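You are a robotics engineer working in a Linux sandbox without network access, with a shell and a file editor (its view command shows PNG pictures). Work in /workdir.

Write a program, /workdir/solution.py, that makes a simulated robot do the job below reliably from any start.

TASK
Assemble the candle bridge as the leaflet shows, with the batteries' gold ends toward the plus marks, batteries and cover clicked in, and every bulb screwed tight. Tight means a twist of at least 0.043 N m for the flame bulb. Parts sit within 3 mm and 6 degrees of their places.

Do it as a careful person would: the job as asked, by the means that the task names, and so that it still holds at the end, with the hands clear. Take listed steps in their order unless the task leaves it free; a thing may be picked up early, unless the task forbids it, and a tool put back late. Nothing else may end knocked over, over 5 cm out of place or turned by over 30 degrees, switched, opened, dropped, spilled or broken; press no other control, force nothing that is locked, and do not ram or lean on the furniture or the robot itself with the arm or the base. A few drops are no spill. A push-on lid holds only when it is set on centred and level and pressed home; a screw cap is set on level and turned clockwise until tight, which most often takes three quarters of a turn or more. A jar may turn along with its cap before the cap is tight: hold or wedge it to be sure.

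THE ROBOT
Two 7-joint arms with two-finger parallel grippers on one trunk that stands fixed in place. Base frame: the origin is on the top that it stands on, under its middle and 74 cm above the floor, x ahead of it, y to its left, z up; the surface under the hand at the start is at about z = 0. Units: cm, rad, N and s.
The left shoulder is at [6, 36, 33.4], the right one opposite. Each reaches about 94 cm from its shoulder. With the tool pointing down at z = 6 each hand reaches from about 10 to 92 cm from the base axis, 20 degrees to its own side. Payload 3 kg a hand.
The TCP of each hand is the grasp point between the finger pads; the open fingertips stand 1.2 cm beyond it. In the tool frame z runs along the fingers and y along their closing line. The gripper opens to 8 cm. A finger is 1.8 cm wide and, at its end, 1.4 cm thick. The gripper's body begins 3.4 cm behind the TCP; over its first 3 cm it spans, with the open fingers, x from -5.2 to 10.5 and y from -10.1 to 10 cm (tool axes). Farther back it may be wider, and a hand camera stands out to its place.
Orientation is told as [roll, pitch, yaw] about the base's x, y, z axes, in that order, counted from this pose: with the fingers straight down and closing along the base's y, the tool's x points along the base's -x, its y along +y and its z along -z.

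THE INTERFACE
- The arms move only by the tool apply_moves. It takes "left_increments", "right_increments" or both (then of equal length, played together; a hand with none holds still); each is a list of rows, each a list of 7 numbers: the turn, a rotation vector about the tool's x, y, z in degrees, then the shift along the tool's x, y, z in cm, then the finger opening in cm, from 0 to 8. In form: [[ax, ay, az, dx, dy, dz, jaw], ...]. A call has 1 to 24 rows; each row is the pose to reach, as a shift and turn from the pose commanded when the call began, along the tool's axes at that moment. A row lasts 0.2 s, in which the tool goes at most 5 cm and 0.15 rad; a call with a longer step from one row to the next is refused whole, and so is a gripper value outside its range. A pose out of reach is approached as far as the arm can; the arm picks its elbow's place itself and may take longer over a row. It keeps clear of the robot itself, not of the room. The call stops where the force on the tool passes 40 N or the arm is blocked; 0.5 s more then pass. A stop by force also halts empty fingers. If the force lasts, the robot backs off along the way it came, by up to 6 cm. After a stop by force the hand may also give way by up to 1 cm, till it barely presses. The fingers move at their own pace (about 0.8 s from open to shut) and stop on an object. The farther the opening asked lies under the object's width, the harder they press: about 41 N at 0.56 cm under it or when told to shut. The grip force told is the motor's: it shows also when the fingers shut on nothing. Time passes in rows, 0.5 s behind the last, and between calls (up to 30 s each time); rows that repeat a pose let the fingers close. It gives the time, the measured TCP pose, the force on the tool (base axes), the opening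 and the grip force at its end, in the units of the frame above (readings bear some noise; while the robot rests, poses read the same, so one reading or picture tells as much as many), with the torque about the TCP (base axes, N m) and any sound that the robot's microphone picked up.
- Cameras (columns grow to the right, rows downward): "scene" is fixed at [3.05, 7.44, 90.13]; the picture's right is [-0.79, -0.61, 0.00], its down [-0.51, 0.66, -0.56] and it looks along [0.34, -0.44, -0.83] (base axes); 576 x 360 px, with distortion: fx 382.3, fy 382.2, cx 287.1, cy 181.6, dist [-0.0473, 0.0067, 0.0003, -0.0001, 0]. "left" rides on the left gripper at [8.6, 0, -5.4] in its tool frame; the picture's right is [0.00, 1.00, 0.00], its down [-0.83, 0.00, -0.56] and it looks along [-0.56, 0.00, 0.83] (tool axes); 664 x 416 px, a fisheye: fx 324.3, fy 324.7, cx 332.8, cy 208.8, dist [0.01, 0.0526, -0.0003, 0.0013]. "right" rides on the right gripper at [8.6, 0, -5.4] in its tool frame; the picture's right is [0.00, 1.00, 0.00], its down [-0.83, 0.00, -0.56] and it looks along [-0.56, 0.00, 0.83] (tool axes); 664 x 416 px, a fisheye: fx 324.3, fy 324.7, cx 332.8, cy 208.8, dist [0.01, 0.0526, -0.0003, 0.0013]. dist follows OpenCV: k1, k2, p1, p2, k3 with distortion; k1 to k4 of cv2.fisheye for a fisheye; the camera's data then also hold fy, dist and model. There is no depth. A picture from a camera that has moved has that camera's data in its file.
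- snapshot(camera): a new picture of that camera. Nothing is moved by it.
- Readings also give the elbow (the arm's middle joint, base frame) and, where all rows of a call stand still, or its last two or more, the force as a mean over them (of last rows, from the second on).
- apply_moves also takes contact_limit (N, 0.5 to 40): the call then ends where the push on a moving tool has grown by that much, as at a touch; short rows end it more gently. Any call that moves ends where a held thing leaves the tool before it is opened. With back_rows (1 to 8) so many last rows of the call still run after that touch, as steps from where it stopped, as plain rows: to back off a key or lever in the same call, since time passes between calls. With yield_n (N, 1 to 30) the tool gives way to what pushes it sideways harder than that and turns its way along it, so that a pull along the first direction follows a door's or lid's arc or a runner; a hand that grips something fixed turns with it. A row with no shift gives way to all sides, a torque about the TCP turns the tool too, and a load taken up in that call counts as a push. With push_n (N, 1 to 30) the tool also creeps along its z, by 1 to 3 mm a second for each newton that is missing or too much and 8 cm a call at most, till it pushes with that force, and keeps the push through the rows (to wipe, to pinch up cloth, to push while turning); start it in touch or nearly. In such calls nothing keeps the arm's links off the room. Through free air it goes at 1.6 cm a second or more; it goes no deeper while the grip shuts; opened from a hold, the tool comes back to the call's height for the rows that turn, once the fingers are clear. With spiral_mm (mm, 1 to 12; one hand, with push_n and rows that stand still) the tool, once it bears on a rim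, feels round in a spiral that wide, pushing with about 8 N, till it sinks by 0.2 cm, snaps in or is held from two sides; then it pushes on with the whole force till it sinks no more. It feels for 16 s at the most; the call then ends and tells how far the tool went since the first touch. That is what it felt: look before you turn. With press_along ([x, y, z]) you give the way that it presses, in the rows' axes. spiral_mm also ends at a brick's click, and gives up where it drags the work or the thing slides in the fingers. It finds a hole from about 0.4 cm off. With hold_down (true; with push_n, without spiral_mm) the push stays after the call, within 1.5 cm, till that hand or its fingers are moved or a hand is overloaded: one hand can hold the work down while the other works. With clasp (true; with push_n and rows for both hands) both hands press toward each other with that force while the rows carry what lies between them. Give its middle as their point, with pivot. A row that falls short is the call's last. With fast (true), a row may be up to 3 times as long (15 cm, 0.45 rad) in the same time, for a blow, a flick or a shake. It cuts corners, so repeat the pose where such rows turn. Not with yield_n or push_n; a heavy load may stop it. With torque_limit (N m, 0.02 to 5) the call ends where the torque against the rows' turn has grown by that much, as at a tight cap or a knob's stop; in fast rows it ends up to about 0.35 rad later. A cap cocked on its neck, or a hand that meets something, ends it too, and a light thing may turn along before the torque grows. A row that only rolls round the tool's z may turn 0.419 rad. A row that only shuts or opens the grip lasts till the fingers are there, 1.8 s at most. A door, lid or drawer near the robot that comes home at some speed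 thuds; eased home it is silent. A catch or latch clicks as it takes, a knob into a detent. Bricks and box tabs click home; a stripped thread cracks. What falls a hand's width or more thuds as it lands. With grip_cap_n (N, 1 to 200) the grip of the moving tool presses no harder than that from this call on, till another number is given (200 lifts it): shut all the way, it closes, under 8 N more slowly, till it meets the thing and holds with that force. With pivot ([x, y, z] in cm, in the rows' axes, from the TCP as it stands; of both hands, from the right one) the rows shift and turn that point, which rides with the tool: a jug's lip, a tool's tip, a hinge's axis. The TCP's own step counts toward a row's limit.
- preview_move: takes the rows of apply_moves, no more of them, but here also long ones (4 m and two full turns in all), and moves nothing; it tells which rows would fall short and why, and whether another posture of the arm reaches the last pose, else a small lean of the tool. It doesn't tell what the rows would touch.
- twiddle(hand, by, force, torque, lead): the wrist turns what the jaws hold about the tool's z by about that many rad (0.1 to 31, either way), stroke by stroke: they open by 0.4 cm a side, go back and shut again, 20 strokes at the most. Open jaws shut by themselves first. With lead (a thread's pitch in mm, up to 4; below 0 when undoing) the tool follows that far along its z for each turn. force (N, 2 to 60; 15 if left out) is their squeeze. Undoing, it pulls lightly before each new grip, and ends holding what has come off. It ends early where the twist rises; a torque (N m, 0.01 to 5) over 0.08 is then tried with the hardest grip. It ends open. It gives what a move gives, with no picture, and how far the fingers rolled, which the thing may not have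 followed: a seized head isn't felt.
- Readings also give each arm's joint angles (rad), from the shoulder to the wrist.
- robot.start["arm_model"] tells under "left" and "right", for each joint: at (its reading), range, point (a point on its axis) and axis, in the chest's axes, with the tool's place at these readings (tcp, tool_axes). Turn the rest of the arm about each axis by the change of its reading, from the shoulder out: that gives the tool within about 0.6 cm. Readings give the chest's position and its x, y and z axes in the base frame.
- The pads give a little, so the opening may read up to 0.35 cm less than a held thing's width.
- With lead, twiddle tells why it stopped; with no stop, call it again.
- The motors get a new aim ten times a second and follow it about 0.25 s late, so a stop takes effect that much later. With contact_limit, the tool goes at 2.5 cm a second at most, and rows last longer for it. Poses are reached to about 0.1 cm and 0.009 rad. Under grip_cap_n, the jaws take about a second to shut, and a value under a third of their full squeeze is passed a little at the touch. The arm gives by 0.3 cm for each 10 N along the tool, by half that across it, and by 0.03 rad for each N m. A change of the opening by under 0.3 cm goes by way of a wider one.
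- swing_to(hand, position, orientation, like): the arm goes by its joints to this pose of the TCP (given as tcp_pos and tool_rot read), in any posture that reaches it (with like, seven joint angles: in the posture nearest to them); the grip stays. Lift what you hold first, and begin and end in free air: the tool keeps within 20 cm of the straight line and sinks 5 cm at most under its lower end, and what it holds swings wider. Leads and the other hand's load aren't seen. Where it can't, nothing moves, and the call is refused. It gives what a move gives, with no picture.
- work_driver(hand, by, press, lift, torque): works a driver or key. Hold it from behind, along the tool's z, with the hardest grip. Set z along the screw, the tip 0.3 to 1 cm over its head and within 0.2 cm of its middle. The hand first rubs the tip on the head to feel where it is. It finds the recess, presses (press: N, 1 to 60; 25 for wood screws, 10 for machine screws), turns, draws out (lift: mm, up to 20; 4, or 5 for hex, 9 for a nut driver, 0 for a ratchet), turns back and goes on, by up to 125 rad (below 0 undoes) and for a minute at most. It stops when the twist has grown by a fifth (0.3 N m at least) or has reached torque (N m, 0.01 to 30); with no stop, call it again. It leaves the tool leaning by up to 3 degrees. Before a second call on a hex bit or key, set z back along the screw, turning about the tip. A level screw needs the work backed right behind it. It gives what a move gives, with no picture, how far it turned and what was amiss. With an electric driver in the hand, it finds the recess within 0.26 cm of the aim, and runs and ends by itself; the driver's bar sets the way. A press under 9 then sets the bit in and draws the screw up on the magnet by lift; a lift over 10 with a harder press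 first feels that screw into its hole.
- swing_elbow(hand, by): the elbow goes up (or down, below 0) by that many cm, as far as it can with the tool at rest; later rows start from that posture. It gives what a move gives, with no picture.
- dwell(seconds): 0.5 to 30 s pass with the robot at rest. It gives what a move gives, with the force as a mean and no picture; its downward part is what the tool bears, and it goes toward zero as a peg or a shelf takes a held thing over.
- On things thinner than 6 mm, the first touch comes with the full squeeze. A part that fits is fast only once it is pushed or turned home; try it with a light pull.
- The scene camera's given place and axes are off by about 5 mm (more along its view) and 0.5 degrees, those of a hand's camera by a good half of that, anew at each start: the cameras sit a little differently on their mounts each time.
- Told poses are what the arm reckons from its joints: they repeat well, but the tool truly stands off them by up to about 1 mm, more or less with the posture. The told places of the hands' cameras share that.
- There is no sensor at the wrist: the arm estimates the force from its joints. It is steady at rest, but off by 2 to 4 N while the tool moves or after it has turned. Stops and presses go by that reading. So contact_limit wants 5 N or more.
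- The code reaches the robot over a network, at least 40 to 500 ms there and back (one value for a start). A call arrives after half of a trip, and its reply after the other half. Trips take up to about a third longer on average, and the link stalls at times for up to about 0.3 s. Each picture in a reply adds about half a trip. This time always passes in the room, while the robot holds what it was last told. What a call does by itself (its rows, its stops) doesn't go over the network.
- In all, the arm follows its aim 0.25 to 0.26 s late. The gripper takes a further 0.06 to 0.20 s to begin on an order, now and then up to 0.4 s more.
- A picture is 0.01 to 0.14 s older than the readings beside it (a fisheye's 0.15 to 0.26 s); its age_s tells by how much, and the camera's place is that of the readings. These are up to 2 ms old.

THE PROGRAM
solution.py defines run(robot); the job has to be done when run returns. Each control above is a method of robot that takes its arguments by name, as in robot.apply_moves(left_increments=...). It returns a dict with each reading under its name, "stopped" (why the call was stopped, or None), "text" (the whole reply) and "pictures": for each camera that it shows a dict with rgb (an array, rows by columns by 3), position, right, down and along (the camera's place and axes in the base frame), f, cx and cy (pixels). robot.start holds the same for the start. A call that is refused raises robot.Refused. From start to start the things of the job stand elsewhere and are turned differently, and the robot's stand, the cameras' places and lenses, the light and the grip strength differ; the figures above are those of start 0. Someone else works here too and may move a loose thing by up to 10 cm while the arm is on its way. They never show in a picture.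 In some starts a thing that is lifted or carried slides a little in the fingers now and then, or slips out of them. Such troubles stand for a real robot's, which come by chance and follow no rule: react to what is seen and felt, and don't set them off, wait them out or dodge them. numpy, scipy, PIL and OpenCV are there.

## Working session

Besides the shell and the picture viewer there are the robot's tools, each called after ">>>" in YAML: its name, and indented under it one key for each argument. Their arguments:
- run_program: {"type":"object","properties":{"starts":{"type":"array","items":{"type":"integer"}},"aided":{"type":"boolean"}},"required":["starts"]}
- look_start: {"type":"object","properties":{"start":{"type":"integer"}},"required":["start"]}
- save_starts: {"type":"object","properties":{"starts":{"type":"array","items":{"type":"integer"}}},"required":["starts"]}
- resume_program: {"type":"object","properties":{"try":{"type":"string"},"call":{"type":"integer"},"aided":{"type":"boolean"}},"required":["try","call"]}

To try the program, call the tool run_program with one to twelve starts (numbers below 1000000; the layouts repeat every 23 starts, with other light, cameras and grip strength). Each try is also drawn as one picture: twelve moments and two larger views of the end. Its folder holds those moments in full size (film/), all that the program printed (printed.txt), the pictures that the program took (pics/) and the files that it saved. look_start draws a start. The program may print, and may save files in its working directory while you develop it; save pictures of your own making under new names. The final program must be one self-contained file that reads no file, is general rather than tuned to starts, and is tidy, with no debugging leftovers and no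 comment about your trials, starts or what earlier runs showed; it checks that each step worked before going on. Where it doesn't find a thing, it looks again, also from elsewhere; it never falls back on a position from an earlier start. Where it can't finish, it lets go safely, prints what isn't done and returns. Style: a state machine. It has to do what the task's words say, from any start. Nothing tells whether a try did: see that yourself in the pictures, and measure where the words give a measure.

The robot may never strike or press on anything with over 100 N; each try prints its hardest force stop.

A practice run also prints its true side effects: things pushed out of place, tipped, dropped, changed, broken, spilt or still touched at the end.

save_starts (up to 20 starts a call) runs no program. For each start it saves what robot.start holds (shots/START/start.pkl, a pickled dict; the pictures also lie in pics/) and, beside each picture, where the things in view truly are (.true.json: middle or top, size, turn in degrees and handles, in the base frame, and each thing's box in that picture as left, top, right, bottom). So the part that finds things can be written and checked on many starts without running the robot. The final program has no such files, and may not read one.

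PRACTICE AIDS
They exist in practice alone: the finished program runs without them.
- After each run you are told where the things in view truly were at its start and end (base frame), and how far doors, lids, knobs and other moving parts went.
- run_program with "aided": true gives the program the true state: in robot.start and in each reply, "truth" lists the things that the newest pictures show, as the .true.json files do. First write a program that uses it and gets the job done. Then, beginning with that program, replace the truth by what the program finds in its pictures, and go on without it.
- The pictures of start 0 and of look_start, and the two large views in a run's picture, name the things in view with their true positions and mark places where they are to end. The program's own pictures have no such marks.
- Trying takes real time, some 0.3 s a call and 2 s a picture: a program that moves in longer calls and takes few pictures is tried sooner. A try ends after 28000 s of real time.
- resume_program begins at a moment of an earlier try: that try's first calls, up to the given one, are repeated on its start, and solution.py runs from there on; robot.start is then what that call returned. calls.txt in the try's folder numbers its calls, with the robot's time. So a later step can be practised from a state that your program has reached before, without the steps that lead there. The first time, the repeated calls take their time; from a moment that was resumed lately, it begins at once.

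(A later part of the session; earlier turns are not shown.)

View /workdir/v/a.png

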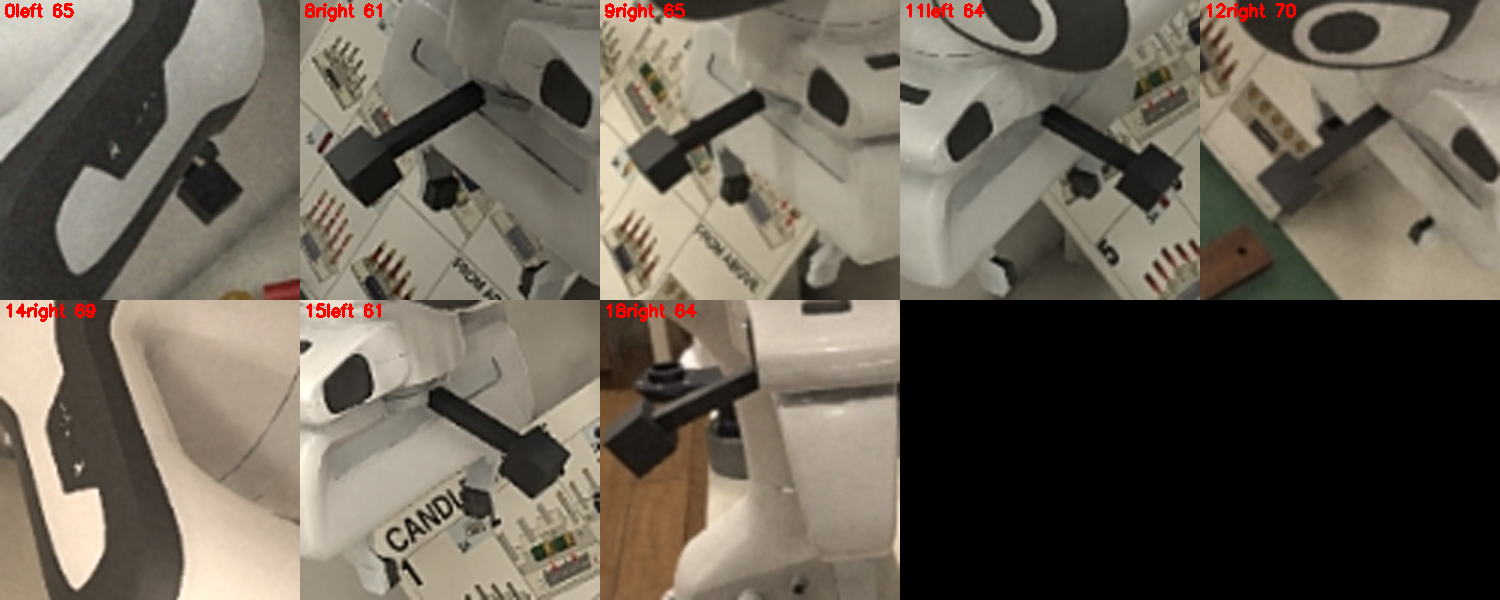

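```bash
cd /workdir; ls; ls src dev; wc -l src/*; cat src/a_head.py src/b_kin.py
```

```text
dev
pics
runs
shots
solution.py
src
start0
v
dev:
ba.pkl
ba.py
ba2.py
ba3.py
ba4.py
cal0.pkl
cal1.pkl
cal10.pkl
cal11.pkl
cal12.pkl
cal13.pkl
cal14.pkl
cal15.pkl
cal16.pkl
cal17.pkl
cal18.pkl
cal19.pkl
cal2.pkl
cal20.pkl
cal21.pkl
cal22.pkl
cal3.pkl
cal4.pkl
cal5.pkl
cal6.pkl
cal7.pkl
cal8.pkl
cal9.pkl
cam.py
col.py
e1.py
e10.py
e11.py
e2.py
e3.py
e4.py
e5.py
e6.py
e7.py
e8.py
e9.py
lib.py
mk.sh
mont.py
mounts.pkl
ortho.py
pad.py
pad2.py
pad3.py
rect.py
showlog.py
sl.py
t1.py
t10.py
t11.py
t12.py
t13.py
t14.py
t15.py
t16.py
t17.py
t18.py
t19.py
t2.py
t3.py
t4.py
t5.py
t6.py
t7.py
t8.py
t9.py
tr.py
world0.pkl
world1.pkl
world10.pkl
world11.pkl
world12.pkl
world13.pkl
world14.pkl
world15.pkl
world16.pkl
world17.pkl
world18.pkl
world19.pkl
world2.pkl
world20.pkl
world21.pkl
world22.pkl
world3.pkl
world4.pkl
world5.pkl
world6.pkl
world7.pkl
world8.pkl
world9.pkl
xl.py
xlib.py

src:
a_head.py
b_kin.py
c2_hand.py
c_shapes.py
d_view.py
e_find.py
f_table.py
  107 src/a_head.py
   74 src/b_kin.py
   10 src/c2_hand.py
  141 src/c_shapes.py
  281 src/d_view.py
  120 src/e_find.py
   60 src/f_table.py
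  793 total
"""Assembles the candle bridge: batteries, cover, drip rings, sleeves and bulbs, in the leaflet's order.

All lengths are in cm and all places in the base frame, unless a name or a comment says otherwise.
"""
import functools
import itertools
from collections import namedtuple

import cv2
import numpy as np
from scipy import ndimage
from scipy.spatial import ConvexHull
from scipy.spatial.transform import Rotation

HANDS = ("left", "right")
UP = np.array([0.0, 0.0, 1.0])
TOOL_DOWN = np.diag([-1.0, 1.0, -1.0])


# ---------------------------------------------------------------- geometry

def vec(*values):
    return np.array(values, float)


def dot(a, b):
    return np.einsum("...i,...i", a, b)


def norm(v):
    return np.sqrt(dot(v, v))


def cross(a, b):
    return a[..., [1, 2, 0]] * b[..., [2, 0, 1]] - a[..., [2, 0, 1]] * b[..., [1, 2, 0]]


def unit(v):
    return v / (norm(v)[..., None] + 1e-12)


def wrap(angle):
    return (angle + np.pi) % (2 * np.pi) - np.pi


def turn(axis, angle):
    """Rotation matrices about one unit axis, for one angle or an array of them."""
    k = cross(np.eye(3), axis)
    angle = np.asarray(angle, float)[..., None, None]
    return np.eye(3) + np.sin(angle) * k + (1 - np.cos(angle)) * (k @ k)


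def from_rotvec(v):
    return Rotation.from_rotvec(v).as_matrix()


def to_rotvec(R):
    return Rotation.from_matrix(R).as_rotvec()


def tool_axes(yaw, pitch=0.0, roll=0.0):
    """The tool's axes; a pitch below zero leans the hand toward its camera's side."""
    return turn(UP, yaw) @ turn(vec(0, 1, 0), pitch) @ turn(vec(1, 0, 0), roll) @ TOOL_DOWN


class Pose(namedtuple("Pose", "p R")):
    """A place and axes."""

    def apply(self, points):
        return np.asarray(points, float) @ self.R.T + self.p

    def local(self, points):
        return (np.asarray(points, float) - self.p) @ self.R

    def times(self, other):
        return Pose(self.apply(other.p), self.R @ other.R)

    def inverse(self):
        return Pose(-self.p @ self.R, self.R.T)

    def shifted(self, by):
        return Pose(self.p + by, self.R)

    def raised(self, by):
        return self.shifted(by * UP)

    def at_height(self, z):
        return self.raised(z - self.p[2])

    def nudged(self, step):
        """Shifted by step[:3] and turned about its own origin by step[3:], in the outer axes."""
        return Pose(self.p + step[:3], from_rotvec(step[3:]) @ self.R)

    def toward(self, other, share):
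        return Pose(self.p + share * (other.p - self.p), self.R @ from_rotvec(share * to_rotvec(self.R.T @ other.R)))

    def gap(self, other):
        """Distance and angle to another pose."""
        return norm(other.p - self.p), norm(to_rotvec(self.R.T @ other.R))


def level_pose(x, y, z, yaw):
    return Pose(vec(x, y, z), turn(UP, yaw))


def heading(direction):
    return np.arctan2(direction[1], direction[0])


# ---------------------------------------------------------------- arm kinematics

def angle_about(axis, a, b):
    """The turn about an axis that takes the direction of a to that of b."""
    return np.arctan2(dot(cross(a, b), axis), dot(a, b) - dot(a, axis) * dot(b, axis))


def two_turns(first, second, a, b, sign):
    """Angles for which turn(first) @ turn(second) takes a to b; the two axes are at right angles."""
    normal = cross(first, second)
    along_first, along_second = dot(b, first), dot(a, second)
    rest = dot(a, a) - along_first ** 2 - along_second ** 2
    middle = (along_first[..., None] * first + along_second[..., None] * second
              + sign * np.sqrt(np.maximum(rest, 0))[..., None] * normal)
    return angle_about(first, middle, b), angle_about(second, a, middle), rest >= 0


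def rotate(R, v):
    return np.einsum("...ij,...j->...i", R, v)


class Arm:
    """Forward and inverse kinematics of one arm, from the model that the robot tells."""

    def __init__(self, model, chest):
        self.at = np.array(model["at"])
        self.low, self.high = np.array(model["range"]).T
        self.points = chest.apply(model["point"])
        self.axes = unit(np.array(model["axis"]) @ chest.R.T)
        u, _, vt = np.linalg.svd(chest.R @ np.array(model["tool_axes"]).T)
        self.tool = Pose(chest.apply(model["tcp"]), u @ vt)
        self.shoulder = self.points[0]

    def joints(self, q):
        """Places and axes of the seven joints, and the tool's place and axes, for postures q."""
        R = np.broadcast_to(np.eye(3), q.shape[:-1] + (3, 3))
        t = np.zeros(q.shape[:-1] + (3,))
        places, axes = [], []
        for i in range(7):
            places.append(rotate(R, self.points[i]) + t)
            axes.append(rotate(R, self.axes[i]))
            R = R @ turn(self.axes[i], q[..., i] - self.at[i])
            t = places[-1] - rotate(R, self.points[i])
        return np.stack(places, -2), np.stack(axes, -2), rotate(R, self.tool.p) + t, R @ self.tool.R

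    def postures(self, p, R, last):
        """Postures [4 branches, ..., 7] that give the tool pose (p, R) with the last joint at `last`,
        and by how much each stays inside the joint ranges (below zero where it does not exist)."""
        w, c, shoulder, wrist = self.axes, self.points, self.shoulder, self.points[4]
        whole = R @ self.tool.R.T
        forearm = whole @ turn(w[6], self.at[6] - last)
        reach = p + rotate(whole, c[6] - self.tool.p) + rotate(forearm, wrist - c[6]) - shoulder
        a, b = wrist - c[3], shoulder - c[3]
        cosine = (a @ a + b @ b - dot(reach, reach)) / (2 * norm(a) * norm(b))
        folded = angle_about(w[3], a, b)
        d4 = folded - np.sign(folded) * np.arccos(np.clip(cosine, -1, 1))
        back = -rotate(np.swapaxes(forearm, -1, -2), reach)
        bent = rotate(turn(w[3], -d4), b) - a
        found, margins = [], []
        for wrist_sign in (1, -1):
            d5, d6, exists = two_turns(w[4], w[5], back, bent, wrist_sign)
            upper = forearm @ turn(w[5], -d6) @ turn(w[4], -d5) @ turn(w[3], -d4)
            for shoulder_sign in (1, -1):
                d1, d2, _ = two_turns(w[0], w[1], np.broadcast_to(w[2], reach.shape), rotate(upper, w[2]), shoulder_sign)
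                d3 = angle_about(w[2], w[1], rotate(turn(w[1], -d2) @ turn(w[0], -d1) @ upper, w[1]))
                q = self.at + np.stack([d1, d2, d3, d4, d5, d6, np.broadcast_to(last - self.at[6], d1.shape)], -1)
                middle = (self.low + self.high) / 2
                q = middle + wrap(q - middle)
                margin = np.minimum(q - self.low, self.high - q).min(-1)
                found.append(q)
                margins.append(np.where(exists & (np.abs(cosine) < 1), margin, -1.0))
        return np.array(found), np.array(margins)
```

```bash
cd /workdir; cat src/c_shapes.py src/c2_hand.py
```

```text
# ---------------------------------------------------------------- shapes

class Solid:
    """A convex body of one colour, with points along its edges and over its faces."""

    def __init__(self, corners, colour=None, spacing=0.5):
        corners = np.asarray(corners, float)
        hull = ConvexHull(corners)
        self.colour = colour
        self.corners = corners[hull.vertices]
        self.middle = (corners.min(0) + corners.max(0)) / 2
        self.radius = norm(corners - self.middle).max()
        self.planes = np.unique(hull.equations.round(5) + 0.0, axis=0)
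        normals = hull.equations[:, :3]
        edges = []
        for face, neighbours in enumerate(hull.neighbors):
            for other in neighbours[(neighbours > face) & (normals[neighbours] @ normals[face] < 0.9999)]:
                a, b = corners[np.intersect1d(hull.simplices[face], hull.simplices[other])]
                count = max(1, round(norm(b - a) / spacing))
                edges += [[a + (b - a) * (i + 0.5) / count, unit(b - a), normals[face], normals[other]]
                          for i in range(count)]
        self.edges = np.array(edges)
        triangles = corners[hull.simplices]
        areas = norm(cross(triangles[:, 1] - triangles[:, 0], triangles[:, 2] - triangles[:, 0])) / 2
        count = int(areas.sum() / spacing ** 2) + 1
        faces = np.searchsorted(np.cumsum(areas), (np.arange(count) + 0.5) * areas.sum() / count)
        shares = np.random.default_rng(0).dirichlet([1, 1, 1], count)
        self.skin = np.stack([np.einsum("nk,nkj->nj", shares, triangles[faces]), normals[faces]], 1)

    def distance(self, points):
        """How far the points lie outside, at the least; below zero inside."""
        return (self.planes[:, :3] @ points.T + self.planes[:, 3:]).max(0)

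    def hides(self, points, eye, margin):
        """Whether the body, grown by the margin, stands between each point and the eye."""
        rate = self.planes[:, :3] @ (eye - points).T + 1e-12
        crossing = (margin - self.planes[:, 3:] - self.planes[:, :3] @ points.T) / rate
        return np.where(rate < 0, crossing, 0).max(0) < np.where(rate > 0, crossing, 1).min(0)


def box(xs, ys, zs, colour=None, spacing=0.5):
    return Solid(list(itertools.product(xs, ys, zs)), colour, spacing)


def lathe(profile, colour=None, at=(0.0, 0.0), spacing=0.35, sides=24):
    """A round body along z, from pairs of height and radius."""
    angles = np.arange(sides) * 2 * np.pi / sides
    return Solid([[at[0] + r * np.cos(a), at[1] + r * np.sin(a), z] for z, r in profile for a in angles], colour, spacing)


def rod(radius, low, high, colour=None, **options):
    return lathe([(low, radius), (high, radius)], colour, **options)


def evenly(rows, count):
    """So many rows, with their points (the first entry of each) as far apart as can be."""
    chosen, gaps = [], np.full(len(rows), np.inf)
    for _ in range(count):
        chosen.append(gaps.argmax())
        gaps = np.minimum(gaps, norm(rows[:, 0] - rows[chosen[-1], 0]))
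    return rows[chosen]


class Kind:
    """The shape of a sort of thing, in its own frame; z is the axis of the round ones."""

    def __init__(self, name, solids, is_round=False):
        self.name, self.solids, self.is_round = name, solids, is_round
        self.corners = np.concatenate([solid.corners for solid in solids])
        self.radius = norm(self.corners).max()
        self.edges = np.concatenate([solid.edges for solid in solids])
        self.edge_colours = np.concatenate([[solid.colour or ""] * len(solid.edges) for solid in solids])
        self.skin = np.concatenate([solid.skin for solid in solids])
        self.probes = {}
        for colour in dict.fromkeys(solid.colour for solid in solids if solid.colour):
            skin = evenly(np.concatenate([solid.skin for solid in solids if solid.colour == colour]), 20)
            edges = evenly(self.edges[self.edge_colours == colour], 20)
            self.probes[colour] = skin[:, 0] - 0.2 * skin[:, 1], edges[:, 0] + 0.9 * unit(edges[:, 2] + edges[:, 3])


def in_line(rays, middle, radius):
    """Whether unit rays from the origin pass through a ball."""
    return (rays @ middle) ** 2 > middle @ middle - radius ** 2


class Thing:
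    """One thing of a kind, at a pose."""

    def __init__(self, kind, pose):
        self.kind, self.pose = kind, pose

    @property
    def axis(self):
        return self.pose.R[:, 2]

    @property
    def foot(self):
        return self.pose.apply(self.kind.corners)[:, 2].min()

    def distance(self, points, within=4.0):
        """Distance of the points from the thing, told only up to `within`."""
        local = self.pose.local(points)
        result = np.full(local.shape[:-1], within)
        near = np.all((local > self.kind.corners.min(0) - within) & (local < self.kind.corners.max(0) + within), -1)
        if near.any():
            result[near] = np.minimum(within, np.min([solid.distance(local[near]) for solid in self.kind.solids], 0))
        return result

    def hides(self, points, eye, margin=0.0):
        points, eye = self.pose.local(points), self.pose.local(eye)
        rays, hidden = unit(points - eye), np.zeros(len(points), bool)
        for solid in self.kind.solids:
            near = in_line(rays, solid.middle - eye, solid.radius + margin)
            if near.any():
                hidden[near] |= solid.hides(points[near], eye, margin)
        return hidden


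# The bridge's frame: x toward the plus marks, y from the battery box toward the posts, z up from the table.
POSTS = [vec(x, 3.5, 14.8 - 2.2 * abs(x) / 6) for x in (-12, 12, -6, 6, 0)]
POST_LENGTH = 7.0
BOX_Y = -3.6

BRIDGE = Kind("bridge", [
    box((-5.75, 5.75), (BOX_Y - 1.62, BOX_Y + 1.62), (1.2, 2.12), "black"),
    box((-16, 16), (-6.5, 6.5), (0, 1.2), "white", 0.8),
    *[box((x - 0.15, x + 0.15), (BOX_Y - 1.28, BOX_Y + 1.28), (2.12, 3.0), "black") for x in (-5.63, 0, 5.63)],
    *[box((x - 3, x + 3), (1, 6), (1.2, top - POST_LENGTH), "white", 0.8) for x, _, top in POSTS],
    *[rod(0.73, top - POST_LENGTH, top - 1.2, at=(x, y), spacing=0.7, sides=16) for x, y, top in POSTS],
    *[rod(0.73, top - 1.2, top, "gold", at=(x, y), spacing=0.5, sides=16) for x, y, top in POSTS],
    *[rod(0.46, top - 0.02, top + 0.02, at=(x, y), sides=12) for x, y, top in POSTS]])
BATTERY = Kind("battery", [rod(1.29, 0.96, 2.39, "gold"), rod(1.29, -2.39, 0.96, "green")], True)
COVER = Kind("cover", [box((-6.2, 6.2), (-2, 2), (-1.55, 1.55), "blue"),
                       box((-6.0, 6.0), (-0.42, 0.42), (1.5, 1.58), "gold")])
RING = Kind("drip ring", [rod(1.95, -0.53, 0.53, "gold", sides=32), rod(0.8, -0.55, 0.55)], True)
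SLEEVE = Kind("sleeve", [rod(1.1, -2.9, 2.9, "red"), rod(0.8, -2.92, 2.92)], True)
BULB = Kind("bulb", [lathe([(-1.5, 0.55), (-1.1, 0.84), (-0.6, 1.0), (-0.1, 1.02), (0.5, 0.96), (1.3, 0.68), (2.0, 0.38),
                            (2.65, 0.06)], "amber", spacing=0.3, sides=20),
                     rod(0.38, -2.6, -1.5, sides=12)], True)

# One finger, with the face of its pad at y = 0.
FINGER = [box((-0.9, 0.9), (0, 1.45), (-0.55, 1.2)),
          Solid([[x, y, z] for x in (-1.0, 1.0) for y, z in ((0.9, -0.5), (1.5, -0.5), (1.9, -2.2), (2.7, -2.0))]),
          box((-1.05, 1.05), (0.8, 2.7), (-3.4, -2.0))]
# The straight edges of its dark pad that the hand's camera sees: start, end and the way out of the pad.
PAD_EDGES = np.array([[(0.884, 0.2, 0.918), (0.884, 0.7, 0.918), (0, 0, 1)],
                      [(0.884, 0.95, 0.8), (0.884, 0.95, -0.4), (0, 1, 0)],
                      [(0.7, 0.812, -0.625), (-0.6, 0.812, -0.625), (0, 1, 0)],
                      [(-0.796, 0.15, -0.625), (-0.796, 0.6, -0.625), (-1, 0, 0)]])
```

```bash
cd /workdir; cat src/d_view.py
```

```text
# ---------------------------------------------------------------- pictures

# Hue (degrees) and saturation of each colour once the table's tint is taken out: none, full, full, none.
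COLOURS = {
    "red": ((-16, -8, 9, 15), (0.35, 0.48, 1.0, 1.1)),
    "gold": ((37, 40.5, 60, 75), (0.2, 0.33, 1.0, 1.1)),
    "amber": ((33.5, 36, 40.5, 43), (0.25, 0.36, 0.6, 0.72)),
    "dark wood": ((0, 5, 23, 27), (0.12, 0.2, 1.0, 1.1)),
    "green": ((115, 130, 156, 168), (0.25, 0.34, 1.0, 1.1)),
    "blue": ((222, 229, 245, 260), (0.12, 0.2, 1.0, 1.1)),
    "mat": ((95, 120, 165, 185), (0.08, 0.14, 1.0, 1.1)),
    "blue mat": ((200, 212, 240, 255), (0.12, 0.18, 1.0, 1.1)),
    "grey": ((-50, -45, 325, 330), (-0.2, -0.1, 0.14, 0.22)),
}


def ramp(values, corners):
    return np.interp(values, corners, (0, 1, 1, 0)).astype(np.float32)


def table_tint(rgb):
    """The colour of the bright, nearly grey surface that fills most of a picture."""
    pixels = rgb[:int(0.67 * len(rgb)):4, ::4].reshape(-1, 3) + 1.0
    logs = np.log(pixels)
    tints = logs - logs.mean(1, keepdims=True)
    bright = (pixels.mean(1) >= np.median(pixels.mean(1))) & (pixels.max(1) < 250)
    tint = np.zeros(3)
    for width in (0.3, 0.08):
        alike = bright & (norm(tints - tint) < width)
        if alike.any():
            tint = np.median(tints[alike], 0)
    return tint


class Camera:
    """A hand's fisheye camera: its lens, its tint, and how it sits on the tool."""

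    def __init__(self, picture, tool):
        u, _, vt = np.linalg.svd(np.array([picture["right"], picture["down"], picture["along"]]).T)
        self.told = self.mount = tool.inverse().times(Pose(vec(*picture["position"]), u @ vt))
        self.focal, self.centre = vec(picture["f"], picture["fy"]), vec(picture["cx"], picture["cy"])
        angles = np.linspace(0, 1.6, 800)
        self.lens = angles, angles * np.polyval([*picture["dist"][::-1], 1], angles ** 2)
        self.tints = []


class View:
    """A picture from a hand's camera."""

    def __init__(self, rgb, camera, tool, opening):
        self.rgb, self.camera, self.tool, self.opening = rgb, camera, tool, opening
        self.smooth = cv2.GaussianBlur(rgb.astype(np.float32), (0, 0), 0.8)

    @property
    def pose(self):
        return self.tool.times(self.camera.mount)

    def project(self, points):
        q = self.pose.local(points)
        off_axis = norm(q[..., :2]) + 1e-9
        bent = np.interp(np.arctan2(off_axis, q[..., 2]), *self.camera.lens)
        return q[..., :2] * (bent / off_axis)[..., None] * self.camera.focal + self.camera.centre

    def on_level(self, pixels, z):
        """Where the rays of the pixels meet a level plane."""
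        m = (pixels - self.camera.centre) / self.camera.focal
        angle = np.interp(norm(m), *self.camera.lens[::-1])[..., None]
        rays = np.concatenate([unit(m) * np.sin(angle), np.cos(angle)], -1) @ self.pose.R.T
        return self.pose.p + rays * (z - self.pose.p[2]) / np.minimum(rays[..., 2:], -0.05)

    @functools.lru_cache(maxsize=72)
    def colour(self, name):
        """How much each pixel is of the named colour, from 0 to 1."""
        if name == "open":
            return self.past_fingers()
        if name == "hsv":
            hsv = cv2.cvtColor(self.smooth * np.exp(-np.median(self.camera.tints, 0)).astype(np.float32), cv2.COLOR_RGB2HSV)
            hsv[..., 0] = (hsv[..., 0] + 40) % 360 - 40
            hsv[..., 2] /= np.percentile(hsv[::4, ::4, 2], 85)
            return hsv
        hue, saturation, value = np.moveaxis(self.colour("hsv"), -1, 0)
        if name == "glare":
            return ramp(self.smooth[..., :2].min(-1), (232, 246, 300, 301))
        if name == "black":
            return ramp(value, (-2, -1, 0.33, 0.48)) * ramp(saturation, (-2, -1, 0.14, 0.24))
        if name == "white":
            return ramp(value, (0.35, 0.5, 9, 10)) * self.colour("grey")
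        if name == "things":
            return 1 - np.maximum.reduce([self.colour(bare) for bare in ("grey", "mat", "blue mat")])
        hues, saturations = COLOURS[name]
        share = ramp(hue, hues) * ramp(saturation, saturations)
        return np.maximum(share, 0.8 * self.colour("glare")) if name == "gold" else share

    def past_fingers(self):
        """1 where the picture shows the room, 0 where it shows the gripper."""
        height, width = self.rgb.shape[:2]
        mask = np.ones((height, width), np.uint8)
        for side, solid in itertools.product((1, -1), FINGER):
            corners = (solid.corners + vec(0, self.opening / 2, 0)) * vec(1, side, 1)
            cv2.fillConvexPoly(mask, cv2.convexHull(self.project(self.tool.apply(corners)).round().astype(np.int32)), 0)
        palm = self.project(self.tool.apply([[2.0, y, -3.4] for y in np.linspace(-10, 10, 21)]))
        cv2.fillPoly(mask, [np.vstack([palm, [[width + 99, height + 99], [-99, height + 99]]]).astype(np.int32)], 0)
        return cv2.erode(mask, np.ones((7, 7), np.uint8), borderValue=0).astype(np.float32)

    @staticmethod
    def sample(image, pixels):
        count = pixels.size // 2
        grid = np.zeros((count // 256 + 1, 256, 2), np.float32)
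        grid.reshape(-1, 2)[:count] = pixels.reshape(-1, 2)
        values = cv2.remap(image, grid, None, cv2.INTER_LINEAR)
        return values.reshape(-1, *image.shape[2:])[:count].reshape(*pixels.shape[:-1], *image.shape[2:])

    def colour_at(self, name, points):
        return self.sample(self.colour(name), self.project(points))

    def colours_at(self, names, pixels):
        """Each row of pixels is looked up in its own colour."""
        shares = np.zeros(pixels.shape[:-1])
        for name in set(names.tolist()) - {""}:
            shares[names == name] = self.sample(self.colour(name), pixels[names == name])
        return shares

    def shows(self, points, others=(), margin=0.1):
        visible = self.colour_at("open", points) > 0.5
        eye = self.pose.p
        rays = unit(points - eye)
        for other in others:
            near = visible & in_line(rays, other.pose.p - eye, other.kind.radius + margin)
            if near.any():
                visible[near] = ~other.hides(points[near], eye, margin)
        return visible


# ---------------------------------------------------------------- fitting shapes to pictures

class Trace:
    """The contrast that a picture has across edges expected at `points`, up to `span` pixels either way."""

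    def __init__(self, view, points, tangents, outward, colours, span):
        self.view, self.points = view, points
        pixels = view.project(points)
        slopes = (view.project(points[:, None] + 0.01 * np.eye(3)) - pixels[:, None]) / 0.01
        along = unit(np.einsum("nk,nkj->nj", tangents, slopes))
        normals = along[:, ::-1] * vec(1, -1)
        normals *= np.where(dot(np.einsum("nkj,nj->nk", slopes, normals), outward) < 0, -1, 1)[:, None]
        self.gains = np.einsum("nkj,nj->nk", slopes, normals)
        self.pixels, self.normals, self.span = pixels, normals, span
        offsets = np.arange(-span - 2, span + 2.1, 0.5)
        lines = pixels[:, None] + offsets[:, None] * normals[:, None]
        profile = sum(view.sample(view.smooth, lines + aside * along[:, None]) for aside in (-1, 0, 1)) / 3
        change = profile[:, 6:-2] - profile[:, 2:-6]
        brightness = change.mean(-1, keepdims=True)
        slope = norm(0.6 * brightness + 1.5 * (change - brightness))
        contrast = slope / (profile[:, 4:-4].mean(-1) + 60)
        share = view.colours_at(colours, lines)
        self.coloured = colours != ""
        self.drop = share[:, :-8] - share[:, 8:]
        self.strength = contrast / (contrast + 0.12) * (1 + 0.7 * self.drop)
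        self.offsets = offsets[4:-4]
        before, middle, after = slope[:, :-2], slope[:, 1:-1], slope[:, 2:]
        self.peaks = np.where((middle > before) & (middle >= after), self.strength[:, 1:-1], 0)
        self.places = self.offsets[1:-1] + np.clip(0.25 * (before - after) / np.minimum(before - 2 * middle + after, -1e-6), -0.5, 0.5)

    def match(self, expected, window):
        """The place and strength of the best edge near each expected offset."""
        merit = self.peaks * np.exp(-0.5 * ((self.places - expected[:, None]) / window) ** 2)
        best = np.arange(len(merit)), merit.argmax(1)
        return self.places[best], np.where(merit[best] > 0.01, self.peaks[best], 0)

    def support(self, expected):
        """The mean strength at the expected offsets, for each row of them."""
        columns = np.clip(2 * (expected + self.span) + 0.5, 0, len(self.offsets) - 1).astype(int)
        return self.strength.take(columns + len(self.offsets) * np.arange(len(self.points))).mean(-1)


def trace(view, thing, others=(), span=4):
    """The edges that the view should show of the thing; None if there are too few."""
    if not view.colour_at("open", thing.pose.apply(thing.kind.edges[::7, 0])).any():
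        return None
    eye = view.pose.p
    points, tangents, first, second = np.moveaxis(thing.kind.edges @ thing.pose.R.T, 1, 0)
    points = points + thing.pose.p
    toward = unit(eye - points)
    facing = dot(first, toward) > 0, dot(second, toward) > 0
    outline = facing[0] != facing[1]
    chosen = (outline | (facing[0] & (dot(first, second) < 0.5))) & (norm(cross(tangents, toward)) > 0.3)
    chosen[chosen] = view.shows(points[chosen], others)
    chosen[chosen] = ~thing.hides(points[chosen], eye, -0.03)
    if chosen.sum() < 8:
        return None
    colours = np.where(outline, thing.kind.edge_colours, "")
    return Trace(view, points[chosen], tangents[chosen], (first + second)[chosen], colours[chosen], span)


def motion_gains(found, about):
    """Pixels by which each edge moves for a shift (3 columns) and a turn about a point (3 more)."""
    return np.hstack([found.gains, cross(found.points - about, found.gains)])


def search(traces, gains, rounds=4, count=300):
    """The step, in units of its spread, that lays the edges on the most contrast."""
    random = np.random.default_rng(0)
    best = np.zeros(gains[0].shape[1])
    weights = unit(np.array([len(found.points) for found in traces], float)) ** 2
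    for width in 0.45 ** np.arange(rounds):
        steps = best + width * np.vstack([np.zeros_like(best), random.normal(size=(count, len(best)))])
        merit = sum(weight * found.support(steps @ gain.T) for weight, found, gain in zip(weights, traces, gains))
        best = steps[np.argmax(merit - 0.003 * dot(steps, steps))]
    return best


def solve(traces, gains, step, prior=0.0, windows=(2.5, 1.8, 1.3, 1.0)):
    """The least-squares step onto the nearest edges; `prior` is the step that is expected beforehand."""
    gain = np.vstack(gains)
    trust = np.concatenate([np.full(len(g), 4 / (1 + len(g) / 40)) for g in gains])
    for window in windows:
        places, strengths = np.hstack([found.match(g @ step, window) for found, g in zip(traces, gains)])
        weights = trust * strengths ** 2 / (1 + ((places - gain @ step) / (0.5 * window)) ** 2)
        step = np.linalg.solve(gain.T * weights @ gain + np.eye(len(step)), gain.T * weights @ places + prior)
    return step


def fit(thing, views, spread, others=(), span=8, rough=True):
    """Moves the thing onto its edges in the views; `spread` is how far it may be off in shift and turn."""
    spread = vec(*spread)
    moved = np.zeros(6)
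    for reach in ((span, 4) if rough else (4, 3)):
        traces = [found for found in (trace(view, thing, others, reach) for view in views) if found]
        if not traces:
            return False
        gains = [motion_gains(found, thing.pose.p) * spread for found in traces]
        step = solve(traces, gains, search(traces, gains) if rough else np.zeros(6), -moved)
        thing.pose = thing.pose.nudged(step * spread)
        moved, rough = moved + step, False
    return True


def pad_trace(view, span):
    """The edges of the two dark pads."""
    edges = []
    for mirror, (start, end, outward) in itertools.product((vec(1, 1, 1), vec(1, -1, 1)), PAD_EDGES):
        edges += [np.array([point + vec(0, view.opening / 2, 0), unit(end - start), outward]) * mirror
                  for point in np.linspace(start, end, 8)]
    points, tangents, outward = np.moveaxis(np.array(edges) @ view.tool.R.T, 1, 0)
    return Trace(view, points + view.tool.p, tangents, outward, np.array(["black"] * len(edges)), span)


def mount_gains(found):
    """Pixels by which each edge moves for a shift and a turn of the camera on its tool."""
    return -(motion_gains(found, found.view.pose.p).reshape(-1, 3) @ found.view.tool.R).reshape(-1, 6)


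def calibrate(views, bridge):
    """Sets each camera's mount so that the pads and the bridge appear where they do."""
    mount_spread, arm_spread = np.repeat([0.25, 0.005], 3), np.repeat([0.04, 0.001], 3)
    bridge_spread = vec(0.5, 0.5, 0.1, 0, 0, 0.02)
    cameras = list({view.camera: None for view in views})
    for camera in cameras:
        traces = [pad_trace(view, 24) for view in views if view.camera is camera][:4]
        step = search(traces, [0.2 * mount_gains(found)[:, :3] for found in traces], rounds=5, count=2000)
        camera.mount = camera.mount.shifted(0.2 * step)
    fit(bridge, views, bridge_spread, span=12)
    moved = np.zeros((1 + len(cameras) + len(views), 6))
    for windows in ((4, 3, 2), (2, 1.4, 1), (1.4, 1)):
        traces, gains = [], []
        for number, view in enumerate(views, 1 + len(cameras)):
            for found, on_bridge in ((pad_trace(view, 5), False), (trace(view, bridge, span=5), True)):
                if found:
                    gain = np.zeros((len(found.points), *moved.shape))
                    gain[:, 0] = on_bridge * bridge_spread * motion_gains(found, bridge.pose.p)
                    gain[:, 1 + cameras.index(view.camera)] = mount_spread * mount_gains(found)
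                    gain[:, number] = on_bridge * arm_spread * mount_gains(found)
                    traces.append(found)
                    gains.append(gain.reshape(len(gain), -1))
        steps = solve(traces, gains, np.zeros(moved.size), -moved.ravel(), windows).reshape(-1, 6)
        moved[:1 + len(cameras)] += steps[:1 + len(cameras)]
        bridge.pose = bridge.pose.nudged(steps[0] * bridge_spread)
        for camera, step in zip(cameras, steps[1:]):
            camera.mount = camera.mount.nudged(step * mount_spread)
```

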